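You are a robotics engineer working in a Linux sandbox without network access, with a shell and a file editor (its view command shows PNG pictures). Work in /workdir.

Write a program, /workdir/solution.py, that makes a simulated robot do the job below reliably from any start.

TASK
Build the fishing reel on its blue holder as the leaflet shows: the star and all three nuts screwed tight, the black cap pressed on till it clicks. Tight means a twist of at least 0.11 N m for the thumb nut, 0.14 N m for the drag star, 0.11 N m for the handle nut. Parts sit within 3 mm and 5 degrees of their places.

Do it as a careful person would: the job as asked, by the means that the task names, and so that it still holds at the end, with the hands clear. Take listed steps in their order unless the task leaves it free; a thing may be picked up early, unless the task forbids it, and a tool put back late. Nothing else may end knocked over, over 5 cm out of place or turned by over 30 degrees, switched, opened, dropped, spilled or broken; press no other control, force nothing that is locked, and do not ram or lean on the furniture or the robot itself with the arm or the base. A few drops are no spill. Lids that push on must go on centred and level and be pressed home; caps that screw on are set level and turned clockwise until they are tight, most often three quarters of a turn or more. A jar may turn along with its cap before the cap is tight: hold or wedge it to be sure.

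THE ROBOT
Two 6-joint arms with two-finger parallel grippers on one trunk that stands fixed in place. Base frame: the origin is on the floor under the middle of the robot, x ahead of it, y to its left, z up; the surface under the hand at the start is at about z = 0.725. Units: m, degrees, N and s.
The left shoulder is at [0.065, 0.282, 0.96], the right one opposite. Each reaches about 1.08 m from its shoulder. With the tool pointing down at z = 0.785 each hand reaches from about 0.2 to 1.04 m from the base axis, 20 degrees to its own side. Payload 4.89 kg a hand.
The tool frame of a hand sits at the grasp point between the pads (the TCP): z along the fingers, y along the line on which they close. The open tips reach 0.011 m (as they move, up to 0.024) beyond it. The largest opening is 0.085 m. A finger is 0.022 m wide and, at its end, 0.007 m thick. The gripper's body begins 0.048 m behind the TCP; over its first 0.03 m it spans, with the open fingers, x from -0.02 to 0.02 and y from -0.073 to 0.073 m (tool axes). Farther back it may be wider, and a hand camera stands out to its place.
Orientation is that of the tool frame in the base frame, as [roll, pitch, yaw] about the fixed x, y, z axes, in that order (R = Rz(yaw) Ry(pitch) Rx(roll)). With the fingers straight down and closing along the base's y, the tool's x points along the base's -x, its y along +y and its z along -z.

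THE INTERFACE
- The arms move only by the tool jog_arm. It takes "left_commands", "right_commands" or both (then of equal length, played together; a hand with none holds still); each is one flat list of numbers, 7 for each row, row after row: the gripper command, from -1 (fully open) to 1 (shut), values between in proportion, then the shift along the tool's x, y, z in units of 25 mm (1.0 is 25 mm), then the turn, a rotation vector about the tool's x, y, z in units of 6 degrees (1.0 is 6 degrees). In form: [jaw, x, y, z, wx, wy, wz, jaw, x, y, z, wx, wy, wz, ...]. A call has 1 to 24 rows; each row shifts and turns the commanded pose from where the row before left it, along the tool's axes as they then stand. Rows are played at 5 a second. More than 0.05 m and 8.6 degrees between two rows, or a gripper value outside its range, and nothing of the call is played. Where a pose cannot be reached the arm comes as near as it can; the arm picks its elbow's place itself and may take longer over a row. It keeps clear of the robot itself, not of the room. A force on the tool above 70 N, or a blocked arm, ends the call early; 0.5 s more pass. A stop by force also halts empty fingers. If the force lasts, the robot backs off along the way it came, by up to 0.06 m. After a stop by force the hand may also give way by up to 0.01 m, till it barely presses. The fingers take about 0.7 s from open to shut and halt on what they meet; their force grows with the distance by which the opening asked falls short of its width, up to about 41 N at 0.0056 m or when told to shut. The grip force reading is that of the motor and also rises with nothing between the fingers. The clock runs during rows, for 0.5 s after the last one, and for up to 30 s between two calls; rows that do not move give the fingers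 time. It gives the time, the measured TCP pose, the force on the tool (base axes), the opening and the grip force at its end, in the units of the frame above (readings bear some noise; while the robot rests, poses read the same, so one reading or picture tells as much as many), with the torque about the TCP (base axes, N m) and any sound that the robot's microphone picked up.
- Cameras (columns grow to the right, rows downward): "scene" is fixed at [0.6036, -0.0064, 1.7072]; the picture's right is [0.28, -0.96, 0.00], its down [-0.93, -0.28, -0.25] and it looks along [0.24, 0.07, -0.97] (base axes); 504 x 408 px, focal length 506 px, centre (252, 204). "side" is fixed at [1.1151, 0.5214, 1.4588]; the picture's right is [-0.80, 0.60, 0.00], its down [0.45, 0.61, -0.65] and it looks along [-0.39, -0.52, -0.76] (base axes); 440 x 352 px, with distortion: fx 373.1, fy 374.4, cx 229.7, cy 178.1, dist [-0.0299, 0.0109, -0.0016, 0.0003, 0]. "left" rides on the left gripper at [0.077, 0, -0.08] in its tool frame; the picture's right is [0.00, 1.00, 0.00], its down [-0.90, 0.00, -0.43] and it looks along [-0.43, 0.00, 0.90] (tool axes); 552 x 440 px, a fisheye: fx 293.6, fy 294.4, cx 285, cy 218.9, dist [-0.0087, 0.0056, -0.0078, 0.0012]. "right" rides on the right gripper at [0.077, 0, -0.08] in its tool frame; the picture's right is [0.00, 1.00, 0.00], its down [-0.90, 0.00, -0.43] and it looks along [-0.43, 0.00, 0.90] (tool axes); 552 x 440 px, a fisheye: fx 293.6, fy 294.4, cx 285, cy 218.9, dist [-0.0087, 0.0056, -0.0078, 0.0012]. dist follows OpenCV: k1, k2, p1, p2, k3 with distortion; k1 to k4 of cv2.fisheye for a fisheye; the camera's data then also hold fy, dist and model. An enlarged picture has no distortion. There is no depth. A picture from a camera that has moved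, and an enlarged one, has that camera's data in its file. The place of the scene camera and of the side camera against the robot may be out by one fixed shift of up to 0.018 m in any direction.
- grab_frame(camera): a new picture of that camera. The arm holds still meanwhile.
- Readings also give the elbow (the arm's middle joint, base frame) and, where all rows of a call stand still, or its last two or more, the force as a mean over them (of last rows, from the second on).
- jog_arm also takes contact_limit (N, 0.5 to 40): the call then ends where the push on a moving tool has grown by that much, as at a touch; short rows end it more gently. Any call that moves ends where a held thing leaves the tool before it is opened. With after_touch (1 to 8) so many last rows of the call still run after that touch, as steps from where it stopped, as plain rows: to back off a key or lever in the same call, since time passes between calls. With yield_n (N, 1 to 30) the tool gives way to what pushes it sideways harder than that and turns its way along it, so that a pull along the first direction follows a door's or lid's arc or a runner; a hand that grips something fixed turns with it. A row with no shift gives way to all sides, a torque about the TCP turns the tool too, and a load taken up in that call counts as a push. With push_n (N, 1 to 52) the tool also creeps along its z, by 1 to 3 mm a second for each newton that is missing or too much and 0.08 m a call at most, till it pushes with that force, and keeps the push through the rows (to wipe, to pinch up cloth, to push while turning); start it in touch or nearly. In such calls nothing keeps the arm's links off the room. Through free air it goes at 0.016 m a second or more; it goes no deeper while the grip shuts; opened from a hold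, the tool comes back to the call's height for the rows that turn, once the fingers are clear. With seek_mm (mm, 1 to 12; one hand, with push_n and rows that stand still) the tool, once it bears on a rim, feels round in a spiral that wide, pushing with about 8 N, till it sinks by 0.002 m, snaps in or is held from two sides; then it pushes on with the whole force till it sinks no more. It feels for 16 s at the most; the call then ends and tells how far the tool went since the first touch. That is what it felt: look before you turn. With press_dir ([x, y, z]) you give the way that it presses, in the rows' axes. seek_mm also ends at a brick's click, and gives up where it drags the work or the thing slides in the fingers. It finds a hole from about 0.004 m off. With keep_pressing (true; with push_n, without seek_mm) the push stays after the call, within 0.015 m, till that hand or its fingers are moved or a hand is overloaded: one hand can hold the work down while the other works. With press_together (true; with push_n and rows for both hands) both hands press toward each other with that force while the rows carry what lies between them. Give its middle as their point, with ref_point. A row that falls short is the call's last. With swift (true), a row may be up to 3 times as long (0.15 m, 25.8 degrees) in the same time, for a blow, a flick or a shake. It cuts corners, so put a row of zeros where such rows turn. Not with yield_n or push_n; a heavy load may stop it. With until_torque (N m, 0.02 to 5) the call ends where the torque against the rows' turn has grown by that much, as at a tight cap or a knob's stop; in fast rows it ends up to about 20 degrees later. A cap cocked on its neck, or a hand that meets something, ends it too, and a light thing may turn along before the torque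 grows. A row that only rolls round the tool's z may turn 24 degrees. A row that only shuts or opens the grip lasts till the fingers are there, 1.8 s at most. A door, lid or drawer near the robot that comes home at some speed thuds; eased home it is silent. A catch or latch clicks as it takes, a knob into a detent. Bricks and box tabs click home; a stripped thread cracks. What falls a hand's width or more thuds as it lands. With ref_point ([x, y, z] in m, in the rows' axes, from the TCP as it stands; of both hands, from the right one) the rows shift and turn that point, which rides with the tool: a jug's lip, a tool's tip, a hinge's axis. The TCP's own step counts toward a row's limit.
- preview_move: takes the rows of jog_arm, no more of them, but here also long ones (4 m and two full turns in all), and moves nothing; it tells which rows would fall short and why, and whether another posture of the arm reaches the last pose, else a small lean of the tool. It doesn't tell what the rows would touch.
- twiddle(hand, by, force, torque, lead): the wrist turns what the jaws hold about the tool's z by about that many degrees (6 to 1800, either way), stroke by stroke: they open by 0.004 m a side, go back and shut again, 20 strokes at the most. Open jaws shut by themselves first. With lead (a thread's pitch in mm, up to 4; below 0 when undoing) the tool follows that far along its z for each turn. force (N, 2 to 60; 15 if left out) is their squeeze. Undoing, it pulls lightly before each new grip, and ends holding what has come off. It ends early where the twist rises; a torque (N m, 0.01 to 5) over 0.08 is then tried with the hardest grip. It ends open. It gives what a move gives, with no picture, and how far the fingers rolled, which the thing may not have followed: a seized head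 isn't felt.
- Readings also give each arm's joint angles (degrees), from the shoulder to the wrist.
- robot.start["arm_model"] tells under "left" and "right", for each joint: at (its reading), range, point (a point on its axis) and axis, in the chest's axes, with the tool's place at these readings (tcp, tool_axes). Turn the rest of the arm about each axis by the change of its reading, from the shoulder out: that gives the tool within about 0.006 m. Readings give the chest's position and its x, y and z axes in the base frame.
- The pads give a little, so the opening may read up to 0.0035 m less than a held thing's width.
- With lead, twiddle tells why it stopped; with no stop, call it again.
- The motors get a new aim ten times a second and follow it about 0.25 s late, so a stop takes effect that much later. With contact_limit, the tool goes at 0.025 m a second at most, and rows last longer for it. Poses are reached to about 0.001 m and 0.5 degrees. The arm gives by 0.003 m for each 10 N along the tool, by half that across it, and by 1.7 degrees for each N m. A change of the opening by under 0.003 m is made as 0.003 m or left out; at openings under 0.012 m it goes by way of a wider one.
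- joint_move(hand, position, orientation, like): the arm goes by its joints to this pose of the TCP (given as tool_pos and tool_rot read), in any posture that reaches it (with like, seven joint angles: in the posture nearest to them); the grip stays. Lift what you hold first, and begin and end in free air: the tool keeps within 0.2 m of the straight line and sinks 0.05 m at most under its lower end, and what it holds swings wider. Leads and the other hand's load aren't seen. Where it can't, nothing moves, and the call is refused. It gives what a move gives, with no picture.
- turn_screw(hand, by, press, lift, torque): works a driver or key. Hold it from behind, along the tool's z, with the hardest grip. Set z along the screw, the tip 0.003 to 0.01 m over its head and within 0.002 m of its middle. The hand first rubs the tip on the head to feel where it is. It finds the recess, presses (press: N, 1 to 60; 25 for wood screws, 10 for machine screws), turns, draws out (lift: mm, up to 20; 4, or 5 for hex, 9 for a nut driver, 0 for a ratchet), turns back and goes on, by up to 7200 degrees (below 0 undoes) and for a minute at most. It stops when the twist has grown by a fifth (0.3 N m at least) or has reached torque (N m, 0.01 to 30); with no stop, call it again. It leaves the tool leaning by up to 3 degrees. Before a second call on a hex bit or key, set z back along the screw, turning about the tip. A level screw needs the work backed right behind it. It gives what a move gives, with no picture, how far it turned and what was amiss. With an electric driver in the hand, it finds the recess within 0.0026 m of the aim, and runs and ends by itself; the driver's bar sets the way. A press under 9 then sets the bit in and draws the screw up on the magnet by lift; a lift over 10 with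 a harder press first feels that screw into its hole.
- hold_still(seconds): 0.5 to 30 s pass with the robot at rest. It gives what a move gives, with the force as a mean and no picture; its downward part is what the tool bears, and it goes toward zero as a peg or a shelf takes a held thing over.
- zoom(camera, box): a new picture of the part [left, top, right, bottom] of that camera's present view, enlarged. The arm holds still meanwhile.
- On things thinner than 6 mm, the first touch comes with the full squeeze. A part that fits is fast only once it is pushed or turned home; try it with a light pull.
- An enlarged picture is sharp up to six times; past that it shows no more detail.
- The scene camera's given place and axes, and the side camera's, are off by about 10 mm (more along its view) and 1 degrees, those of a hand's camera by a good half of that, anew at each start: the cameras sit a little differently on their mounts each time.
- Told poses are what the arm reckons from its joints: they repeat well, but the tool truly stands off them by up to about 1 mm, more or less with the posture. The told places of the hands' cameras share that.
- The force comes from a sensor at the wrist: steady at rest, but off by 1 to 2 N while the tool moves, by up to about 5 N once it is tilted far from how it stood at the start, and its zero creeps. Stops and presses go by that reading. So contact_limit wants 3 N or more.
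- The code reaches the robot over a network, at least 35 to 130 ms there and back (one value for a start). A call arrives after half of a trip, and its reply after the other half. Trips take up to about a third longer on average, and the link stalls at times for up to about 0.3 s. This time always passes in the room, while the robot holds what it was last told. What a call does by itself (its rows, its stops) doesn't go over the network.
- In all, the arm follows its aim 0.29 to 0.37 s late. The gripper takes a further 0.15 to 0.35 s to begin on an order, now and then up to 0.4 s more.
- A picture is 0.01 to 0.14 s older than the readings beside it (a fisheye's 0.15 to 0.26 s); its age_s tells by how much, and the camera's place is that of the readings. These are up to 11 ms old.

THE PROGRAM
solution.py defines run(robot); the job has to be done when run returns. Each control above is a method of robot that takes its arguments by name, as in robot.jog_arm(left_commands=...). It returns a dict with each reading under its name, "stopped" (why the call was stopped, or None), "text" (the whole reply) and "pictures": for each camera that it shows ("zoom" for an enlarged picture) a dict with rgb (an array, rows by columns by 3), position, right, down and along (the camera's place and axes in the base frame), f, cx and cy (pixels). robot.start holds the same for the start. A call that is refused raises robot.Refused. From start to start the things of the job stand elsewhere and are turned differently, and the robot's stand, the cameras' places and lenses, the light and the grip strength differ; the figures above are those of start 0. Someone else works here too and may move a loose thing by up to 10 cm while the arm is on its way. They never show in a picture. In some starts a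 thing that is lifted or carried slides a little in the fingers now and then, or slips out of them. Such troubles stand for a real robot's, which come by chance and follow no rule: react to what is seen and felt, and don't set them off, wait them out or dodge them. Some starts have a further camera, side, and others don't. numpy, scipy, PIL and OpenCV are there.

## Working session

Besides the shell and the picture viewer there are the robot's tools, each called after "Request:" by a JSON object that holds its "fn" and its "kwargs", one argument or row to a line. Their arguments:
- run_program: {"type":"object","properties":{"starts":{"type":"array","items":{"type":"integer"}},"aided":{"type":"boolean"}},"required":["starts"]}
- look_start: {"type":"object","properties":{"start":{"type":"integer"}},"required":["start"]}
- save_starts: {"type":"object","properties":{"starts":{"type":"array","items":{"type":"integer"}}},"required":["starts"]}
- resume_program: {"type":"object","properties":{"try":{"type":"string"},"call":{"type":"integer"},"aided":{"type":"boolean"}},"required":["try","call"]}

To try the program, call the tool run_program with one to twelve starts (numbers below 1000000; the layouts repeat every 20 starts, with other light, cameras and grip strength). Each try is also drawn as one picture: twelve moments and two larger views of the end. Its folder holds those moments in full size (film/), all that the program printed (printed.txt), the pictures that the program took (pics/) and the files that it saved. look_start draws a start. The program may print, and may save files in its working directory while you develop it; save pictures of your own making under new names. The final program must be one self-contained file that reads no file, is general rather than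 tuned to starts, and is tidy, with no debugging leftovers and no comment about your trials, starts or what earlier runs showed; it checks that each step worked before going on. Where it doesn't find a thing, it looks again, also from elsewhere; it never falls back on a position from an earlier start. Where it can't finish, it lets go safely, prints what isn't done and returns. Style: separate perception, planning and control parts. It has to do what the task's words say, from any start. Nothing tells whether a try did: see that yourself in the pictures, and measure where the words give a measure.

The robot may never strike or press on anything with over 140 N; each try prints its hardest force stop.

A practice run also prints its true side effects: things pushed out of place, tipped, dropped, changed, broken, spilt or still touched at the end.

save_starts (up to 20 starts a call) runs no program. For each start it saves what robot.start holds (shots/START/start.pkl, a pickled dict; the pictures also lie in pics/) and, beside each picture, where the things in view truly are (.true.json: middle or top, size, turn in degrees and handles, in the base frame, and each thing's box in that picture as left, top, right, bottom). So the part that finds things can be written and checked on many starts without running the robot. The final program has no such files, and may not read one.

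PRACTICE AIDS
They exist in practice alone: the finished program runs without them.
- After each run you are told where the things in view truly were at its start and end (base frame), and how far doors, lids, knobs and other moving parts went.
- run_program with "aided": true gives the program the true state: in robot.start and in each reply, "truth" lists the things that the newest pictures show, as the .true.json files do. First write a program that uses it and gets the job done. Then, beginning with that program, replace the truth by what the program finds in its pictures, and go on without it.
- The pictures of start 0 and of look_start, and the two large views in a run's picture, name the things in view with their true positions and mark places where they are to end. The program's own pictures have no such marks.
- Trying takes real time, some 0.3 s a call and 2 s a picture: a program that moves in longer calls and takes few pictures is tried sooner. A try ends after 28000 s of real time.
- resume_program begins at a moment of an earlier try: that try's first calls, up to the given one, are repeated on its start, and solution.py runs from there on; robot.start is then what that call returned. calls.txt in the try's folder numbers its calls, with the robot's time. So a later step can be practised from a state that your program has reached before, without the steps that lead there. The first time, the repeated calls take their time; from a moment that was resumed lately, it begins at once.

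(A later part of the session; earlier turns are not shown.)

```bash
cd /workdir; cat src/30_fit.py src/35_track.py src/40_survey.py src/45_bench.py
```

```text
# ----------------------------------------------------------------------------
# Perception
# ----------------------------------------------------------------------------

FAINT_EDGE = 3.0     # grey levels per pixel at which an edge counts half


def sample(image, points):
    points = np.asarray(points, np.float32)
    flat = points.reshape(len(points), -1, 2)
    values = cv2.remap(image, flat[..., 0], flat[..., 1], cv2.INTER_LINEAR)
    return values.reshape(points.shape[:-1] + image.shape[2:])


class View:
    """A picture without distortion, the camera that took it, and what of the hand is in the way."""

    def __init__(self, rgb, f, centre, camera, hand=(), valid=None):
        self.rgb, self.f, self.centre, self.camera, self.hand = rgb, f, np.array(centre, float), camera, list(hand)
        self.valid = np.ones(rgb.shape[:2], np.uint8) if valid is None else valid
        self.valid = cv2.erode(self.valid, np.ones((7, 7)), borderValue=0)
        self.grains = {}

    @cached_property
    def gradients(self):
        smooth = cv2.GaussianBlur(self.rgb.astype(np.float32), (0, 0), 0.8)
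        return [cv2.Sobel(smooth, -1, dx, 1 - dx, scale=1 / 8) * self.valid[..., None] for dx in (1, 0)]

    def grain(self, blur):
        """The direction of the edge near each pixel as a vector of twice its angle, 1 long if it is clear."""
        blur = round(blur)
        if blur not in self.grains:
            gx, gy = self.gradients
            xx, yy, xy = (gx * gx).mean(2), (gy * gy).mean(2), (gx * gy).mean(2)
            grain = np.dstack([xx - yy, 2 * xy]) / (xx + yy + (1.5 * FAINT_EDGE) ** 2)[..., None]
            self.grains[blur] = cv2.GaussianBlur(grain, (0, 0), blur) * np.hypot(1, blur / 2) if blur else grain
        return self.grains[blur]

    def project(self, points):
        local = self.camera.inverse()(points)
        return self.centre + self.f * local[..., :2] / np.maximum(local[..., 2:], 1.0)

    def scale(self, point):
        """Pixels per millimetre at a point."""
        return self.f / max((point - self.camera.p) @ self.camera.R[:, 2], 1.0)

    def on_level(self, pixels, z):
        """Where the rays through pixels meet a level plane."""
        rays = at_height((np.atleast_2d(pixels) - self.centre) / self.f, 1.0) @ self.camera.R.T
        return self.camera.p + rays * ((z - self.camera.p[2]) / rays[:, 2:])

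    def shows(self, points, others=()):
        """Which points are in the picture and not hidden."""
        seen = sample(self.valid, self.project(points)) > 0
        for bodies, grown in ((others, -0.3), (self.hand, 0.6)):
            for body in bodies:
                if seen.any():
                    seen[seen] = ~body.hides(points[seen], self.camera.p, grown)
        return seen


class Contour:
    """The edges of a body that one view should show."""

    def __init__(self, view, body, others):
        points, directions = body.shape.edges(body.pose.inverse()(view.camera.p))
        seen = view.shows(body.pose(points), [body, *others])
        self.view, self.points = view, points[seen]
        self.share = seen.mean()
        self.scale = view.scale(body.middle)
        world = body.pose(self.points)
        self.pixels = view.project(world)
        tangents = unit(view.project(world + 0.1 * directions[seen] @ body.pose.R.T) - self.pixels)
        self.normals = np.c_[-tangents[:, 1], tangents[:, 0]]

    def find_edges(self, reach):
        """Offsets (mm) and strengths of the picture's edges on a line across each point."""
        steps = np.arange(-reach * self.scale - 1, reach * self.scale + 1, 0.5)
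        n = self.normals[:, None]
        lines = self.pixels[:, None] + steps[:, None] * n
        gx, gy = (sum(sample(g, lines + k * n[..., ::-1] * (1, -1)) for k in (-1.5, 0, 1.5)) / 3
                  for g in self.view.gradients)
        across, lengthwise = gx * n[..., :1] + gy * n[..., 1:], gx * n[..., 1:] - gy * n[..., :1]
        g = np.sqrt(np.maximum((across ** 2 - lengthwise ** 2).mean(2), 0))
        before, here, after = g[:, :-2], g[:, 1:-1], g[:, 2:]
        peak = (here > before) & (here >= after)
        fraction = np.where(peak, (after - before) / np.maximum(2 * (2 * here - before - after), 1e-6), 0)
        offsets = (steps[1:-1] + 0.5 * fraction) / self.scale
        return offsets, peak * here ** 2 / (here ** 2 + FAINT_EDGE ** 2)

    def slopes(self, body):
        """How each point moves across its edge (mm) as the body shifts (mm) and turns about its middle (degrees)."""
        world = body.pose(self.points)
        moved = [self.view.project(world + 0.1 * axis) - self.pixels for axis in np.eye(3)]
        shift = np.stack([np.sum(m * self.normals, 1) for m in moved], 1) / (0.1 * self.scale)
        return np.c_[shift, np.radians(np.cross(world - body.middle, shift))]


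def contours(views, body, others):
    found = [Contour(view, body, others) for view in views]
    return [c for c in found if len(c.points) >= 12]


def nudged(body, by):
    """The body shifted by by[:3] and turned by the rotation vector by[3:] about its middle."""
    R = Rotation.from_rotvec(by[3:], degrees=True).as_matrix()
    return body.at(Pose(R @ body.pose.R, R @ (body.pose.p - body.middle) + body.middle + by[:3]))


def grid(*spans, step=1.0):
    axes = [np.arange(-(s // step), s // step + 1) * step for s in spans]
    return np.stack(np.meshgrid(*axes, indexing="ij"), -1).reshape(-1, len(spans))


def search(views, body, others, spans, step=1.0):
    """Shifts a body by up to `spans` along x, y and z, to where its edges lie best on those of the pictures."""
    shifts = grid(*spans, step=step)
    total, weight = np.zeros(len(shifts)), 1e-9
    for c in contours(views, body, others):
        view, pick = c.view, slice(None, None, 1 + len(c.points) // 110)
        local = np.float32(view.camera.inverse()(body.pose(c.points[pick])))
        nx, ny = c.normals[pick].T
        grain = view.grain(0.35 * step * c.scale)
        for first in range(0, len(shifts), 8000):
            moved = local + np.float32(shifts[first:first + 8000] @ view.camera.R)[:, None]
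            found = sample(grain, view.centre + view.f * moved[..., :2] / moved[..., 2:])
            total[first:first + 8000] += c.share * (found[..., 0] @ (nx * nx - ny * ny) + found[..., 1] @ (2 * nx * ny)) / len(nx)
        weight += c.share
    best = np.argmax(total)
    return total[best] / weight, body.at(body.pose.shifted(shifts[best]))


def refine(views, body, others, doubt, expected=None, slack=0.9):
    """Fits a body's pose to the edges near it.

    `doubt` holds how far each of the six freedoms may be from `expected`.  Returns the
    share of the body's edges that the pictures confirm, and the fitted body.
    """
    expected, stiffness = expected or body, 1 / np.square(doubt)
    support = 0.0
    for blur in (slack, slack / 2, 0.22):
        found = contours(views, body, others)
        if not found:
            return 0.0, body
        terms = [(c, c.slopes(body), *c.find_edges(3 * blur + 0.3)) for c in found]
        astray = np.r_[body.middle - expected.middle,
                       Rotation.from_matrix(body.pose.R @ expected.pose.R.T).as_rotvec(degrees=True)]
        by = np.zeros(6)
        for _ in range(6):
            normal, pull, matches = np.diag(stiffness), -stiffness * astray, []
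            for c, slopes, offsets, strengths in terms:
                misses = offsets - (slopes @ by)[:, None]
                weights = strengths * np.exp(-0.5 * misses ** 2 / (blur ** 2 + (0.5 / c.scale) ** 2))
                matches.append(np.max(strengths * np.exp(-0.5 * misses ** 2 / (0.3 ** 2 + (0.7 / c.scale) ** 2)), 1))
                weights *= strengths ** 4
                weights *= 40 * min(c.scale, 5) / np.sqrt(60 * len(slopes)) / (weights.sum(1, keepdims=True) + 0.1)
                normal += slopes.T @ (slopes * weights.sum(1)[:, None])
                pull += slopes.T @ (weights * offsets).sum(1)
            by = np.linalg.solve(normal, pull)
            support = np.concatenate(matches).mean()
        body = nudged(body, by)
    return support, body


RESTING = (2.0, 2.0, 0.8, 0.25, 0.25, 3.0)     # doubts about a part that stands where it is expected
ASKEW = (3.0, 3.0, 4.0, 4.0, 4.0, 5.0)


def track(views, body, others, doubt, spans):
    """Fits a body near where it is expected; farther off or tilted only where that fits clearly better."""
    near = refine(views, body, others, doubt)
    found = search(views, body, others, spans, step=max(0.5, np.prod(np.add(spans, 0.5)) ** (1 / 3) / 9))[1]
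    level = refine(views, found, others, doubt)
    askew = refine(views, found, others, ASKEW, slack=1.5)
    return max((near, 0.0), (level, 0.04), (askew, 0.09), key=lambda fit: fit[0][0] - fit[1])[0]


def fit_mount(sightings, holder):
    """The camera's mount and the holder's pose, from pairs of a tool pose and the holder's pose in the camera."""
    marks = np.array([(x, y, 15.0) for x in (-42, 42) for y in (-42, 42)] + [(*at, 100.0) for at in STUDS])

    def unpack(x):
        mount = CAMERA_MOUNT @ Pose(Rotation.from_rotvec(x[3:6], degrees=True).as_matrix(), x[:3])
        return mount, nudged(holder, x[6:]).pose

    def misses(x):
        mount, pose = unpack(x)
        found = [x / (8, 8, 10, 1, 1, 1, 20, 20, 20, 0.15, 0.15, 5), [(pose.p[2] - BOARD_Z) / 0.7]]
        for tool, seen in sightings:
            rays, miss = unit(seen(marks)), ((tool @ mount).inverse() @ pose)(marks) - seen(marks)
            found.append((miss - 0.8 * rays * np.sum(miss * rays, 1, keepdims=True)).ravel() / 0.3)
        return np.concatenate(found)

    best = least_squares(misses, np.zeros(12), loss="soft_l1")
    return *unpack(best.x), 0.3 * np.sqrt(np.mean(best.fun[13:] ** 2))


def top_view(view, pose, low, high, step=1.0):
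    """The picture as laid on the level of a pose; rows run along the pose's x and columns along its y."""
    x, y = np.mgrid[low[0]:high[0]:step, low[1]:high[1]:step]
    pixels = view.project(pose(np.dstack([x, y, 0 * x])))
    return sample(view.rgb, pixels), sample(view.valid, pixels) > 0


def find_holder(view, around, span):
    """The holder's rough place: a red disc in a blue square."""
    rgb, valid = top_view(view, placed(*around[:2], BOARD_Z + 18), (-span, -span), (span, span), 2.0)
    r, g, b = np.moveaxis(np.log(np.float32(rgb) + 8), -1, 0)
    radius = 2.0 * np.hypot(*np.mgrid[-32:33, -32:33])
    red, blue = (np.maximum(0, cv2.filter2D(valid * (tint - np.median(tint[valid])), -1, area / area.sum())) for tint, area in
                 ((r - g, radius < 38), (b - (r + g) / 2, (radius > 42) & (radius < 56))))
    score = red * blue
    return placed(*(around[:2] - span + 2.0 * np.array(np.unravel_index(score.argmax(), score.shape))), BOARD_Z)


def fit_holder(view, rough):
    """The holder's pose as one view has it, starting from a rough place."""
    body = Body(HOLDER, rough)
    body = search([view], body, [], (18, 18, 24), 3.0)[1]
    body = search([view], body, [], (3, 3, 5), 0.7)[1]
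    for slack in (2.0, 0.9):
        support, body = refine([view], body, [], (10, 10, 10, 1.5, 1.5, 3.0), slack=slack)
    return support, body.pose


def fit_camera(view, board):
    """The true pose of a camera that looks down on the whole board."""
    rough = Body(Shape(BOARD.blocks + NEST.blocks + HOLDER.blocks[:3]), find_holder(view, board.pose.p, 120.0))
    fits = [search([view], rough.at(rough.pose @ placed(yaw=yaw)), [], (15, 15, 42), 3.0) for yaw in np.arange(-2, 2.1, 0.5)]
    body = max(fits, key=lambda fit: fit[0])[1]
    for slack in (4.0, 2.0, 0.9):
        support, body = refine([view], body, [], (20, 20, 20, 1.0, 1.0, 2.0), slack=slack)
    return support, board.pose @ body.pose.inverse() @ view.camera


def silhouette(view, bodies, margin=0.0):
    """The pixels that some bodies cover."""
    mask = np.zeros(view.valid.shape, np.uint8)
    for body in bodies:
        for b in body.shape.blocks:
            corners = body.pose(np.r_[at_height(b.outline, b.low), at_height(b.outline, b.high)])
            outline = cv2.convexHull(np.int32(np.clip(view.project(corners), -9999, 9999)))
            cv2.fillConvexPoly(mask, outline, 1)
            if margin:
                cv2.polylines(mask, [outline], True, 1, min(200, 1 + int(2 * margin * view.scale(body.middle))))
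    return mask > 0


def resting_poses(kind, fallen):
    """The ways in which a part can lie on a level top, at all headings."""
    shape, period = SHAPES[kind], PERIODS.get(kind)
    level, poses = Relief(np.zeros((1, 1))), [Pose()]
    sideways = [turn((1, 0, 0), 88.0) @ turn(UP, a) for a in np.arange(0, period or 1, 45.0)]
    for R in [turn((1, 0, 0), 178.0), *sideways] if fallen else []:
        pose = dropped(Body(shape, Pose(R)), level).pose
        if all(np.linalg.norm(pose.R[2] - other.R[2]) > 0.3 for other in poses):
            poses.append(pose)
    step = np.clip(220 / shape.radius, 5.0, 15.0)
    return [placed(yaw=yaw) @ pose for pose in poses
            for yaw in np.arange(0, (period or 1) if pose.tilt < 3 or pose.tilt > 177 else 360, step)]


class Survey:
    """Searches one view of the table, by colour first and then by edges."""

    def __init__(self, view, board):
        self.view, self.board = view, board
        self.scale = view.f / np.linalg.norm(view.camera.p - view.on_level(view.centre, BOARD_Z))
        self.tones = np.log(cv2.GaussianBlur(np.float32(view.rgb), (0, 0), 1.0) + 6)
        wood = silhouette(view, [board]) & ~silhouette(view, view.hand) & (view.valid > 0)
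        r, g, b = np.moveaxis(self.tones - np.median(self.tones[wood], 0), -1, 0)
        misses = [(r - g - u) ** 2 + (b - g - v) ** 2 + 0.09 * (g - w) ** 2 for u, v, w in PAINTS.values()]
        self.paint = np.argmin(misses, 0)
        self.plain = (self.paint < 2) & (np.min(misses, 0) < 0.04) & (view.valid > 0)

    def tint(self, shares):
        return np.float32([shares.get(name, 0.0) for name in PAINTS])[self.paint] * self.view.valid

    def clutter(self, bodies):
        """The cells of a relief that other things take up around the board, or that are out of sight."""
        free = self.plain | silhouette(self.view, [self.board, *bodies], 2.0)
        x, y = np.indices(Relief.SIZE) + Relief.ORIGIN[:, None, None]
        taken = 1 - sample(np.uint8(free), self.view.project(np.dstack([x, y, np.full_like(x, TABLE_Z)])))
        for operation, size in ((cv2.MORPH_OPEN, 5), (cv2.MORPH_CLOSE, 9), (cv2.MORPH_OPEN, 17)):
            taken = cv2.morphologyEx(taken, operation, np.ones((size, size)))
        return taken > 0

    def pegs(self, bodies):
        """Small things that stand on the board."""
        free = silhouette(self.view, [self.board]) & ~silhouette(self.view, bodies, 1.0) & (self.view.valid > 0)
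        free = cv2.erode(np.float32(free), np.ones((5, 5)))
        warmth = free * (self.tones @ np.float32([2, -1, -1]))
        fine, coarse = (cv2.GaussianBlur(warmth, (0, 0), mm * self.scale) / (cv2.GaussianBlur(free, (0, 0), mm * self.scale) + 1e-3)
                        for mm in (1.1, 5.0))
        contrast = (fine - coarse) * cv2.erode(free, np.ones((3, 3)))
        peaks = (contrast == cv2.dilate(contrast, np.ones((int(9 * self.scale),) * 2))) & (contrast > 0.15)
        return [Body(PEG, placed(*p[:2], BOARD_Z)) for p in self.view.on_level(np.argwhere(peaks)[:, ::-1], BOARD_Z + 6)]

    def large_things(self):
        """The pixels of whatever is wider than any part."""
        taken = cv2.resize(np.uint8(~self.plain), None, fx=0.25 / self.scale, fy=0.25 / self.scale, interpolation=cv2.INTER_AREA)
        taken = cv2.morphologyEx(taken, cv2.MORPH_CLOSE, disc(1))
        taken = cv2.dilate(cv2.erode(taken, disc(13), borderValue=1), disc(14))
        return cv2.resize(taken, self.plain.shape[::-1], interpolation=cv2.INTER_NEAREST) > 0

    def spots(self, tint, radius, count):
        """The pixels at which patches of a colour and of about a radius stand out most."""
        shrink = min(1.0, 6 / (radius * self.scale))
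        small = cv2.resize(tint, None, fx=shrink, fy=shrink, interpolation=cv2.INTER_AREA)
        score = cv2.GaussianBlur(small, (0, 0), 3.5) - 1.5 * cv2.GaussianBlur(small, (0, 0), 8.0)
        peaks = np.argwhere((score == cv2.dilate(score, np.ones((7, 7)))) & (score > 0.015))
        return (peaks[np.argsort(-score[tuple(peaks.T)])[:count], ::-1] + 0.5) / shrink - 0.5

    def likeness(self, body, tint, covered):
        """How well a body's outline holds a patch of its colour, with nothing but board and table around it."""
        inside, rim, around = (silhouette(self.view, [body], margin) & ~covered & (self.view.valid > 0) for margin in (0, 1, 4))
        around &= ~rim
        return tint[inside].sum() / (inside.sum() + 40) - 0.6 * (~self.plain[around]).sum() / (around.sum() + 40)

    def fit_at(self, kind, pixel, poses, ground, others):
        """The fits of a part around a pixel."""
        shape, view, fits = SHAPES[kind], self.view, []
        perch = PERCHES.get(kind, 0.0)
        level = min(BOARD_Z, ground.under(view.on_level(pixel, BOARD_Z + shape.centre[2]))[0])
        span, step = 0.9 * shape.radius, max(0.8, shape.radius / 18)
        for pose in poses:
            centre = pose(shape.centre)
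            body = Body(shape, pose.shifted(view.on_level(pixel, level + centre[2])[0] - centre))
            fits.append(search([view], body, others, (span, span, 0), step))
        for _, body in sorted(fits, key=lambda fit: -fit[0])[:3]:
            lying = [body] + [dropped(body, ground, bias) for bias in 4 * FACES[:36:9]]
            for i, body in enumerate(lying):
                if all(angle_between(body.pose, other.pose) > 2 for other in lying[:i]):
                    if body.pose.tilt < 1 and body.pose.p[2] > BOARD_Z - 1:
                        body = body.at(body.pose.raised(perch))
                    body = search([view], body, others, (7, 7, 0), 0.8)[1]
                    yield refine([view], body, others, (3, 3, 0.2, 0.3, 0.3, 5), slack=1.5)

    def find(self, kinds, ground, others, fallen):
        """Parts of the given kinds, one for each entry where it is seen."""
        missing, found = list(kinds), []
        poses = {kind: resting_poses(kind, fallen) for kind in set(kinds)}
        aside = self.large_things()
        for least in (0.45, 0.36, 0.28):
            known = others + [part.body for part in found]
            covered, fits = silhouette(self.view, known + self.view.hand, 0.8), []
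            for kind in set(missing):
                tint, radius = self.tint(COLOURS[kind]) * ~covered, np.ptp(SHAPES[kind].corners[:, 1]) / 2
                for pixel in self.spots(tint * ~aside, radius, 8 if radius < 20 else 5):
                    near = [b for b in known if np.linalg.norm(self.view.project(b.middle) - pixel) < 140 * self.scale]
                    for support, body in self.fit_at(kind, pixel, poses[kind], ground, near):
                        fits.append((support * self.likeness(body, tint, covered) - 0.04 * (body.pose.tilt > 30), kind, body))
            for score, kind, body in sorted(fits, key=lambda fit: -fit[0]):
                if score > least and kind in missing and covered[silhouette(self.view, [body])].mean() < 0.6:
                    missing.remove(kind)
                    found.append(Part(kind, body, score))
                    covered |= silhouette(self.view, [body])
        return found


@dataclass(eq=False)
class Part:
    kind: str
    body: Body
    score: float = 0.0


class Bench:
    """What is known about the table: the board, the holder, and the loose and the fitted parts."""

    def __init__(self, pose):
        self.board, self.nest = Body(BOARD, pose), Body(NEST, pose)
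        self.holder = Part("holder", Body(HOLDER, pose))
        self.loose, self.fitted, self.pegs = [], [], []
        self.lay_ground(np.zeros(Relief.SIZE, bool))

    def lay_ground(self, clutter):
        """The table with the board, low clutter beside that, and the leaflet leaning back behind it."""
        x, y = np.indices(Relief.SIZE) + (Relief.ORIGIN - self.board.pose.p[:2])[:, None, None]
        (near, right, _), (far, left, _) = BOARD.corners.min(0), BOARD.corners.max(0)
        beside = (y < right) | (y > left)
        behind = cv2.dilate(np.uint8(clutter & (x > far) & (np.abs(y) < left + 30)), np.ones((1, 41))).cumsum(0)
        heights = TABLE_Z + np.maximum(np.where(behind, np.minimum(14 + 1.5 * behind, 260), 0), 60 * (clutter & beside))
        heights[(x > near) & (x < far) & ~beside] = BOARD_Z
        self.ground = Relief(np.float32(heights)).with_bodies([self.nest])

    @property
    def reel(self):
        return [self.holder, *self.fitted]

    def bodies(self, without=None):
        return [part.body for part in self.reel + self.loose if part is not without]

    def relief(self, without=None):
        return self.ground.with_bodies(self.bodies(without) + self.pegs)

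    def move_reel(self, holder_pose):
        change = holder_pose @ self.holder.body.pose.inverse()
        for part in self.reel:
            part.body = part.body.at(change @ part.body.pose)

    def base_of(self, step):
        return next(part for part in self.reel if part.kind == step.onto)

    def seat(self, step):
        """Where a step's part belongs."""
        base = self.base_of(step)
        level = next((s.seat for s in LEAFLET if s.kind == base.kind), 0.0)
        x, y, _ = base.body.pose((*step.at, step.seat - level))
        return placed(x, y, self.holder.body.pose.p[2] + step.seat, self.holder.body.pose.yaw)

    def measure_reel(self, views, step):
        base = self.base_of(step)
        support, holder = track(views, self.holder.body, self.bodies(self.holder), (1.5, 1.5, 0.7, 0.1, 0.1, 1.0), (5, 5, 0))
        self.move_reel(holder.pose)
        if base is not self.holder:
            base.body = refine(views, base.body, self.bodies(base), (0.5, 0.5, 0.3, 0.15, 0.15, 0.5))[1]
        return support
```

```bash
cd /workdir; cat src/50_plan.py src/60_control.py
```

```text
# ----------------------------------------------------------------------------
# Planning
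# ----------------------------------------------------------------------------

SIDES = {"left": 1, "right": -1}
ROLL_LIMIT = 162.0
LEANS = (0, 6, 12, 18, 24, 30)
PLAY = 9.0           # how much wider than a part the fingers open


def arm_base(side):
    return np.array([60.0, 420.0 * SIDES[side], 960.0])


def stretch(side, tool):
    """How much further the arm could stretch at a tool pose, and the angle of its last joint there."""
    x, _, z = tool.R.T
    wrist = tool.p - 242 * z - arm_base(side)
    bearing = np.arctan2(wrist[1], wrist[0]) + np.arcsin(SIDES[side] * 134 / max(np.hypot(*wrist[:2]), 134))
    ahead = np.array([np.cos(bearing), np.sin(bearing), 0.0])
    link = unit(np.array([-z[2] * ahead[0], -z[2] * ahead[1], z @ ahead]))
    end = wrist - 100 * link
    return 817 - np.hypot(end @ ahead, end[2]), np.degrees(np.arctan2(link @ tool.R[:, 1], -link @ x))


def strain(side, *tools):
    """A cost for postures near the arm's limits; infinite beyond them."""
    reserves, rolls = np.array([stretch(side, tool) for tool in tools]).T
    reserve, roll = reserves.min(), np.abs(rolls).max()
    return np.inf if reserve < 4 or roll > ROLL_LIMIT else max(0.0, 1 - reserve / 25) + 3 / (reserve + 15) + roll / 400


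def pulled_in(side, tool):
    """The nearest pose at the same height that the arm reaches."""
    while stretch(side, tool)[0] < 4:
        tool = tool.shifted(2 * unit((arm_base(side) - tool.p) * (1, 1, 0)))
    return tool


def line(side, start, goal, step, finer=1):
    """Poses from after start up to goal, turning the way round that keeps the last joint in its range."""
    q = Rotation.from_matrix(goal.R @ start.R.T).as_quat()
    rolled = stretch(side, start)[1] - stretch(side, goal)[1]
    yaw = rolled + wrap(np.degrees(2 * np.arctan2(q[2], q[3])) - rolled)
    rest = Rotation.from_matrix(start.R.T @ turn(UP, -yaw) @ goal.R).as_rotvec(degrees=True)
    count = finer * int(1 + max(np.linalg.norm(goal.p - start.p) / step, np.hypot(yaw, np.linalg.norm(rest)) / 8.0))
    return [Pose(turn(UP, yaw * t) @ start.R @ Rotation.from_rotvec(rest * t, degrees=True).as_matrix(),
                 start.p + t * (goal.p - start.p)) for t in np.arange(1, count + 1) / count]


@lru_cache(maxsize=None)
def hand_skin(opening, shutting_to):
    """The gripper's surface in the tool frame, as deep as its fingers get while they shut."""
    points = SIDEWAYS(hand_shape(opening).skin)
    return points[points[:, 2] > -160] + UP * (tip_depth(shutting_to) - tip_depth(opening))


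def skin_at(site):
    return hand_skin(round(min(site.width + PLAY, 85)), round(site.width))


def route(side, start, goal, skin, relief, loaded, clearance=10.0):
    """Poses from start to goal, over whatever is in the way; a load is carried low and slowly."""
    wide, finer = relief.widened(7), 4
    level = goal.raised(min(0.0, start.p[2] - goal.p[2])) if loaded else goal
    poses = [start] + line(side, start, level, 22.0 if loaded else 40.0, finer)
    for _ in range(2):
        needs = np.array([pose.p[2] + max(0.0, clearance - wide.gap(pose(skin))) for pose in poses])
        needs = np.array([needs[max(0, i - finer):i + finer + 1].max() for i in range(len(poses))])
        needs = np.minimum(np.maximum.accumulate(needs), np.maximum.accumulate(needs[::-1])[::-1])
        poses = [pulled_in(side, pose.raised(z - pose.p[2])) for pose, z in zip(poses, needs)]
    corners = [start] + poses[::finer] + [goal]
    return [pose for a, b in zip(corners, corners[1:]) for pose in line(side, a, b, 45.0)]


def cleared(side, tool, skin, relief, clearance=10.0):
    """A pose raised until it is clear of everything."""
    return pulled_in(side, tool.raised(max(0.0, clearance - relief.widened(7).gap(tool(skin)))))


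def viewpoints(side, tool, mount, skin, body, others, relief):
    """Two poses, rolled from the given one, from which the hand's camera sees most of a body."""
    found = []
    for roll in (0, 60, -60, 120, -120):
        pose = cleared(side, tool @ placed(yaw=roll), skin, relief)
        if abs(stretch(side, tool)[1] + roll) < ROLL_LIMIT:
            eye, marks = (pose @ mount).p, body.pose(body.shape.skin[::1 + len(body.shape.skin) // 60])
            hidden = np.any([other.hides(marks, eye, 0.0) for other in others], axis=0).mean()
            found.append((hidden + abs(roll) / 300 + (pose.p[2] - tool.p[2]) / 300, pose))
    return [pose for _, pose in sorted(found, key=lambda pair: pair[0])[1::-1]]


def calibration_poses(side, target):
    """Tool poses from which the hand's camera sees the holder from several sides and distances."""
    bearing = np.degrees(np.arctan2(*(target - arm_base(side))[1::-1]))
    poses = []
    for swing, extra, roll, distance in ((0, 0, 0, 200), (0, 0, -90, 140), (0, 0, 0, 140), (0, 0, 90, 140), (0, 25, 0, 140),
                                         (35, 12, 0, 160), (-35, 12, 0, 160)):
        for lean in range(0, 40, 3):
            R = tool_axes(bearing + swing, lean + extra) @ turn(UP, roll)
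            if stretch(side, Pose(R, target - distance * R[:, 2]))[0] > 20:
                poses.append(Pose(R, target - distance * R[:, 2]))
                break
    return poses


def grasp_at(site, heading, lean, tips):
    """The tool's pose in a part's frame, with the lowest corner of the pads at the height `tips`."""
    side = 1 if lean >= 0 else -1
    corner = turn(UP, heading) @ (-side * 11 * (1 - abs(lean) / 50), 0, 0) + (*site.at, tips)
    R = tool_axes(heading, lean)
    return Pose(R, corner - R @ (11 * side, 0, tip_depth(site.width)))


def spare_height(site, lean):
    """How much higher than usual the pads may sit and still hold."""
    lost = 11 * (1 - abs(lean) / 50) * np.tan(np.radians(abs(lean)))
    return site.top - site.tips - lost - min(4.5, 0.7 * site.top)


@dataclass
class Carry:
    """How a part is to be taken from where it lies to `goal`, and let go `drop` above it."""
    cost: float
    side: str
    site: Site
    grasp: Pose
    goal: Pose
    drop: float


def grasps(side, site, lean, pose, relief):
    """The grasps that are free where a part lies, with their costs."""
    skin, found, wide = skin_at(site), [], relief.wide
    for heading in site.headings:
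        grasp = grasp_at(site, heading, lean, site.tips)
        cost = strain(side, pose @ grasp, (pose @ grasp).raised(60))
        if cost < np.inf:
            points = (pose @ grasp)(skin)
            rise = max(0.0, 0.4 - relief.gap(points))
            if rise <= spare_height(site, lean):
                tight = wide.gap(points) + rise < 0
                found.append((cost + 0.15 * rise + 0.4 * tight, grasp.raised(rise)))
    return sorted(found, key=lambda pair: pair[0])


def carries(kind, pose, goal, period, headroom, max_drop, there, here):
    """The ways to take a part from `pose` to `goal`, or to that turned by a multiple of `period`; best first.

    `there` is the relief with the part in it, `here` the one without.
    """
    found = []
    for side, site, lean in product(SIDES, SITES[kind], LEANS):
        options = grasps(side, site, lean, pose, there)
        for cost, grasp in options if period > 10 else options[:1]:
            for yaw in np.arange(0, 360, period):
                place = goal @ placed(yaw=yaw)
                total = cost + strain(side, place @ grasp, (place @ grasp).raised(headroom)) + lean / 20
                if total < np.inf:
                    points = (place @ grasp)(skin_at(site))
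                    drop = max(0.0, 0.4 - here.gap(points))
                    if drop <= max_drop:
                        total += 0.1 * drop + 0.4 * (here.wide.gap(points) + drop < 0)
                        total += abs(stretch(side, place @ grasp)[1] - stretch(side, pose @ grasp)[1]) / 900
                        found.append(Carry(total, side, site, grasp, place, drop))
    return sorted(found, key=lambda carry: carry.cost)


@dataclass
class Strokes:
    """How a nut is turned: the hand grips at the heading `first` and turns clockwise by `span`."""
    side: str
    site: Site
    lean: float
    first: float
    span: float


def plan_strokes(site, seat, travel, relief):
    """The longest turn that either hand can give a nut on its way down to `seat`."""
    found = []
    for side, lean in product(SIDES, LEANS):
        free = []
        for heading in range(-180, 180, 5):
            tool = seat @ grasp_at(site, heading, lean, site.tips)
            if strain(side, tool, tool.raised(travel)) < np.inf and relief.gap(tool(skin_at(site))) > 0:
                free.append((stretch(side, tool)[1], heading))
        free.sort()
        for i, (_, first) in enumerate(free):
            run = takewhile(lambda pair: wrap(first - 5 * pair[0] - pair[1][1]) == 0, enumerate(free[i:]))
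            found.append(Strokes(side, site, lean, first, 5.0 * (len(list(run)) - 1)))
    return max(found, key=lambda strokes: strokes.span - 2 * strokes.lean, default=None)


# ----------------------------------------------------------------------------
# Control
# ----------------------------------------------------------------------------

class Lost(Trouble):
    """The part is not in the hand."""


def picture_axes(picture):
    u, _, vt = np.linalg.svd(np.array([picture["right"], picture["down"], picture["along"]]).T)
    return u @ vt


def enlarge(robot, camera, pixels, size):
    """An enlarged picture of the square around some pixels."""
    middle = (pixels.min(0) + pixels.max(0)) / 2
    half = min(max(np.ptp(pixels, axis=0).max() / 2, size[0] / 12), min(size) / 2)
    middle = np.clip(middle, half, np.subtract(size, half))
    return robot.zoom(camera=camera, box=[int(v) for v in (*(middle - half), *(middle + half))])["pictures"]["zoom"]


class Hand:
    """One arm with its gripper and its camera."""

    def __init__(self, robot, side):
        self.robot, self.side = robot, side
        self.lens = robot.start["pictures"][side]
        self.mount = CAMERA_MOUNT
        self.asked = 85.0
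        self.held = None
        self.read(robot.start)
        self.aim, self.still = self.pose, True

    def read(self, reply):
        def value(name):
            return np.array(reply[f"{self.side}_{name}"])
        self.pose = Pose(Rotation.from_euler("xyz", value("tool_rot"), degrees=True).as_matrix(), 1e3 * value("tool_pos"))
        self.force, self.torque = value("wrist_force"), value("wrist_torque")
        self.opening, self.squeeze = 1e3 * float(value("width")), float(value("finger_force"))
        self.clicked = "click" in reply["text"]

    def jog(self, poses, about, **options):
        rows, point = [], np.zeros(3) if about is None else about
        for a, b in zip([self.aim, *poses], poses):
            step = a.inverse() @ b
            rows += [1 - 2 * self.asked / 85, *(step(point) - point) / 25,
                     *Rotation.from_matrix(step.R).as_rotvec(degrees=True) / 6]
        if about is not None:
            options["ref_point"] = (about / 1e3).tolist()
        reply = self.robot.jog_arm(**{f"{self.side}_commands": [float(v) for v in rows]}, **options)
        self.read(reply)
        self.still = np.abs(rows[-6:]).max() < 1e-3 and not reply["stopped"]
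        return reply["stopped"]

    def play(self, poses, about=None, **options):
        """Moves through poses, one a row; tells whether a limit among the options ended that early."""
        for first in range(0, len(poses), 24):
            stopped = self.jog(poses[first:first + 24], about, **options)
            self.aim = poses[first:first + 24][-1]
            astray = np.linalg.norm(self.pose.p - self.aim.p) > 12 or angle_between(self.pose, self.aim) > 4
            if stopped or astray or "push_n" in options:
                self.aim = self.pose
            self.check_hold()
            if stopped and "asked" in stopped:
                return True
            if stopped or (astray and "push_n" not in options):
                raise Trouble(f"the {self.side} arm did not get there: {stopped or 'out of reach'}")
        return False

    def holds(self):
        return self.squeeze > 12 and abs(self.opening - self.held) < 4

    def check_hold(self):
        if self.held is not None and not self.holds():
            self.jog([self.aim] * 3, None)
            if not self.holds():
                self.held = None
                raise Lost("the part has left the fingers")

    def rest(self):
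        if not self.still:
            self.play([self.aim])

    def move(self, goal, step=45.0, **options):
        return self.play(line(self.side, self.aim, goal, step), **options)

    def travel(self, goal, skin, relief):
        self.aim = self.pose
        self.play(route(self.side, self.aim, goal, skin, relief, self.held is not None))

    def settle(self, goal, tolerance=0.2):
        """Comes down on a pose in free air, and corrects until the readings agree with it."""
        for above in (5.0, 2.5, 0.0, 0.0, 0.0, 0.0):
            self.aim = self.pose
            self.play(line(self.side, self.aim, goal.raised(above), 30.0) + [goal.raised(above)])
            if not above and np.linalg.norm((self.pose.p - goal.p)[:2]) < tolerance and angle_between(self.pose, goal) < tolerance:
                break

    def lower(self, to, limit):
        """Goes straight to a pose; tells whether it met something on the way."""
        return self.move(to, 5.0, contact_limit=limit)

    def open(self, opening):
        self.held, self.asked = None, min(opening, 85.0)
        self.play([self.aim])

    def shut_on(self, width):
        self.open(0.0)
        self.held = width
        self.check_hold()

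    def skin(self):
        return hand_skin(round(max(self.opening, self.asked)), round(self.opening))

    def look(self, points, margin, also=()):
        """An enlarged view of some points; `also` holds what the hand carries."""
        self.rest()
        local = (self.pose @ self.mount).inverse()(points + margin * FACES[:, None][::3])
        angles = np.arccos(unit(local)[..., 2:]) * unit(local[..., :2])
        pixels = (self.lens["cx"], self.lens["cy"]) + self.lens["f"] * angles.reshape(-1, 2)
        picture = enlarge(self.robot, self.side, pixels, self.lens["rgb"].shape[1::-1])
        tool = Pose(picture_axes(picture) @ CAMERA_MOUNT.R.T, self.pose.p)
        return View(picture["rgb"], picture["f"], (picture["cx"], picture["cy"]), tool @ self.mount,
                    [fingers_in_view(tool, self.opening), *also])


class Overhead:
    """The fixed camera above the table."""
    ZOOM = 4

    def __init__(self, robot):
        self.robot = robot
        self.lens = robot.start["pictures"]["scene"]
        self.camera = Pose(picture_axes(self.lens), 1e3 * np.array(self.lens["position"]))

    def view(self, picture):
        return View(picture["rgb"], picture["f"], (picture["cx"], picture["cy"]), self.camera)

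    def glance(self):
        return self.view(self.robot.grab_frame(camera="scene")["pictures"]["scene"])

    def scan(self, outline):
        """One sharp view, put together from enlarged ones, of the area within some points."""
        whole = self.view(self.lens)
        size = np.array(whole.rgb.shape[1::-1])
        wanted = np.zeros(size[::-1], np.uint8)
        cv2.fillConvexPoly(wanted, np.int32(hull(whole.project(outline))), 1)
        f, centre = self.ZOOM * whole.f, self.ZOOM * whole.centre
        canvas = np.zeros((*(self.ZOOM * size[::-1]), 4), np.uint8)
        side = size[0] // self.ZOOM
        while wanted.any():
            top = np.argmax(wanted.any(1))
            left = np.argmax(wanted[top:top + side - 4].any(0))
            tile = enlarge(self.robot, "scene", np.array([(left - 2, top - 2), (left - 2 + side, top - 2 + side)]), size)
            wanted[top:top + side - 4, left:left + side - 4] = 0
            scale = f / tile["f"]
            onto = np.c_[scale * np.eye(2), centre - scale * np.array([tile["cx"], tile["cy"]])]
            laid = cv2.warpAffine(cv2.cvtColor(tile["rgb"], cv2.COLOR_RGB2RGBA), onto, canvas.shape[1::-1])
            canvas = np.where(laid[..., 3:] == 255, laid, canvas)
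        return View(np.ascontiguousarray(canvas[..., :3]), f, centre, self.camera, valid=canvas[..., 3] // 255)
```

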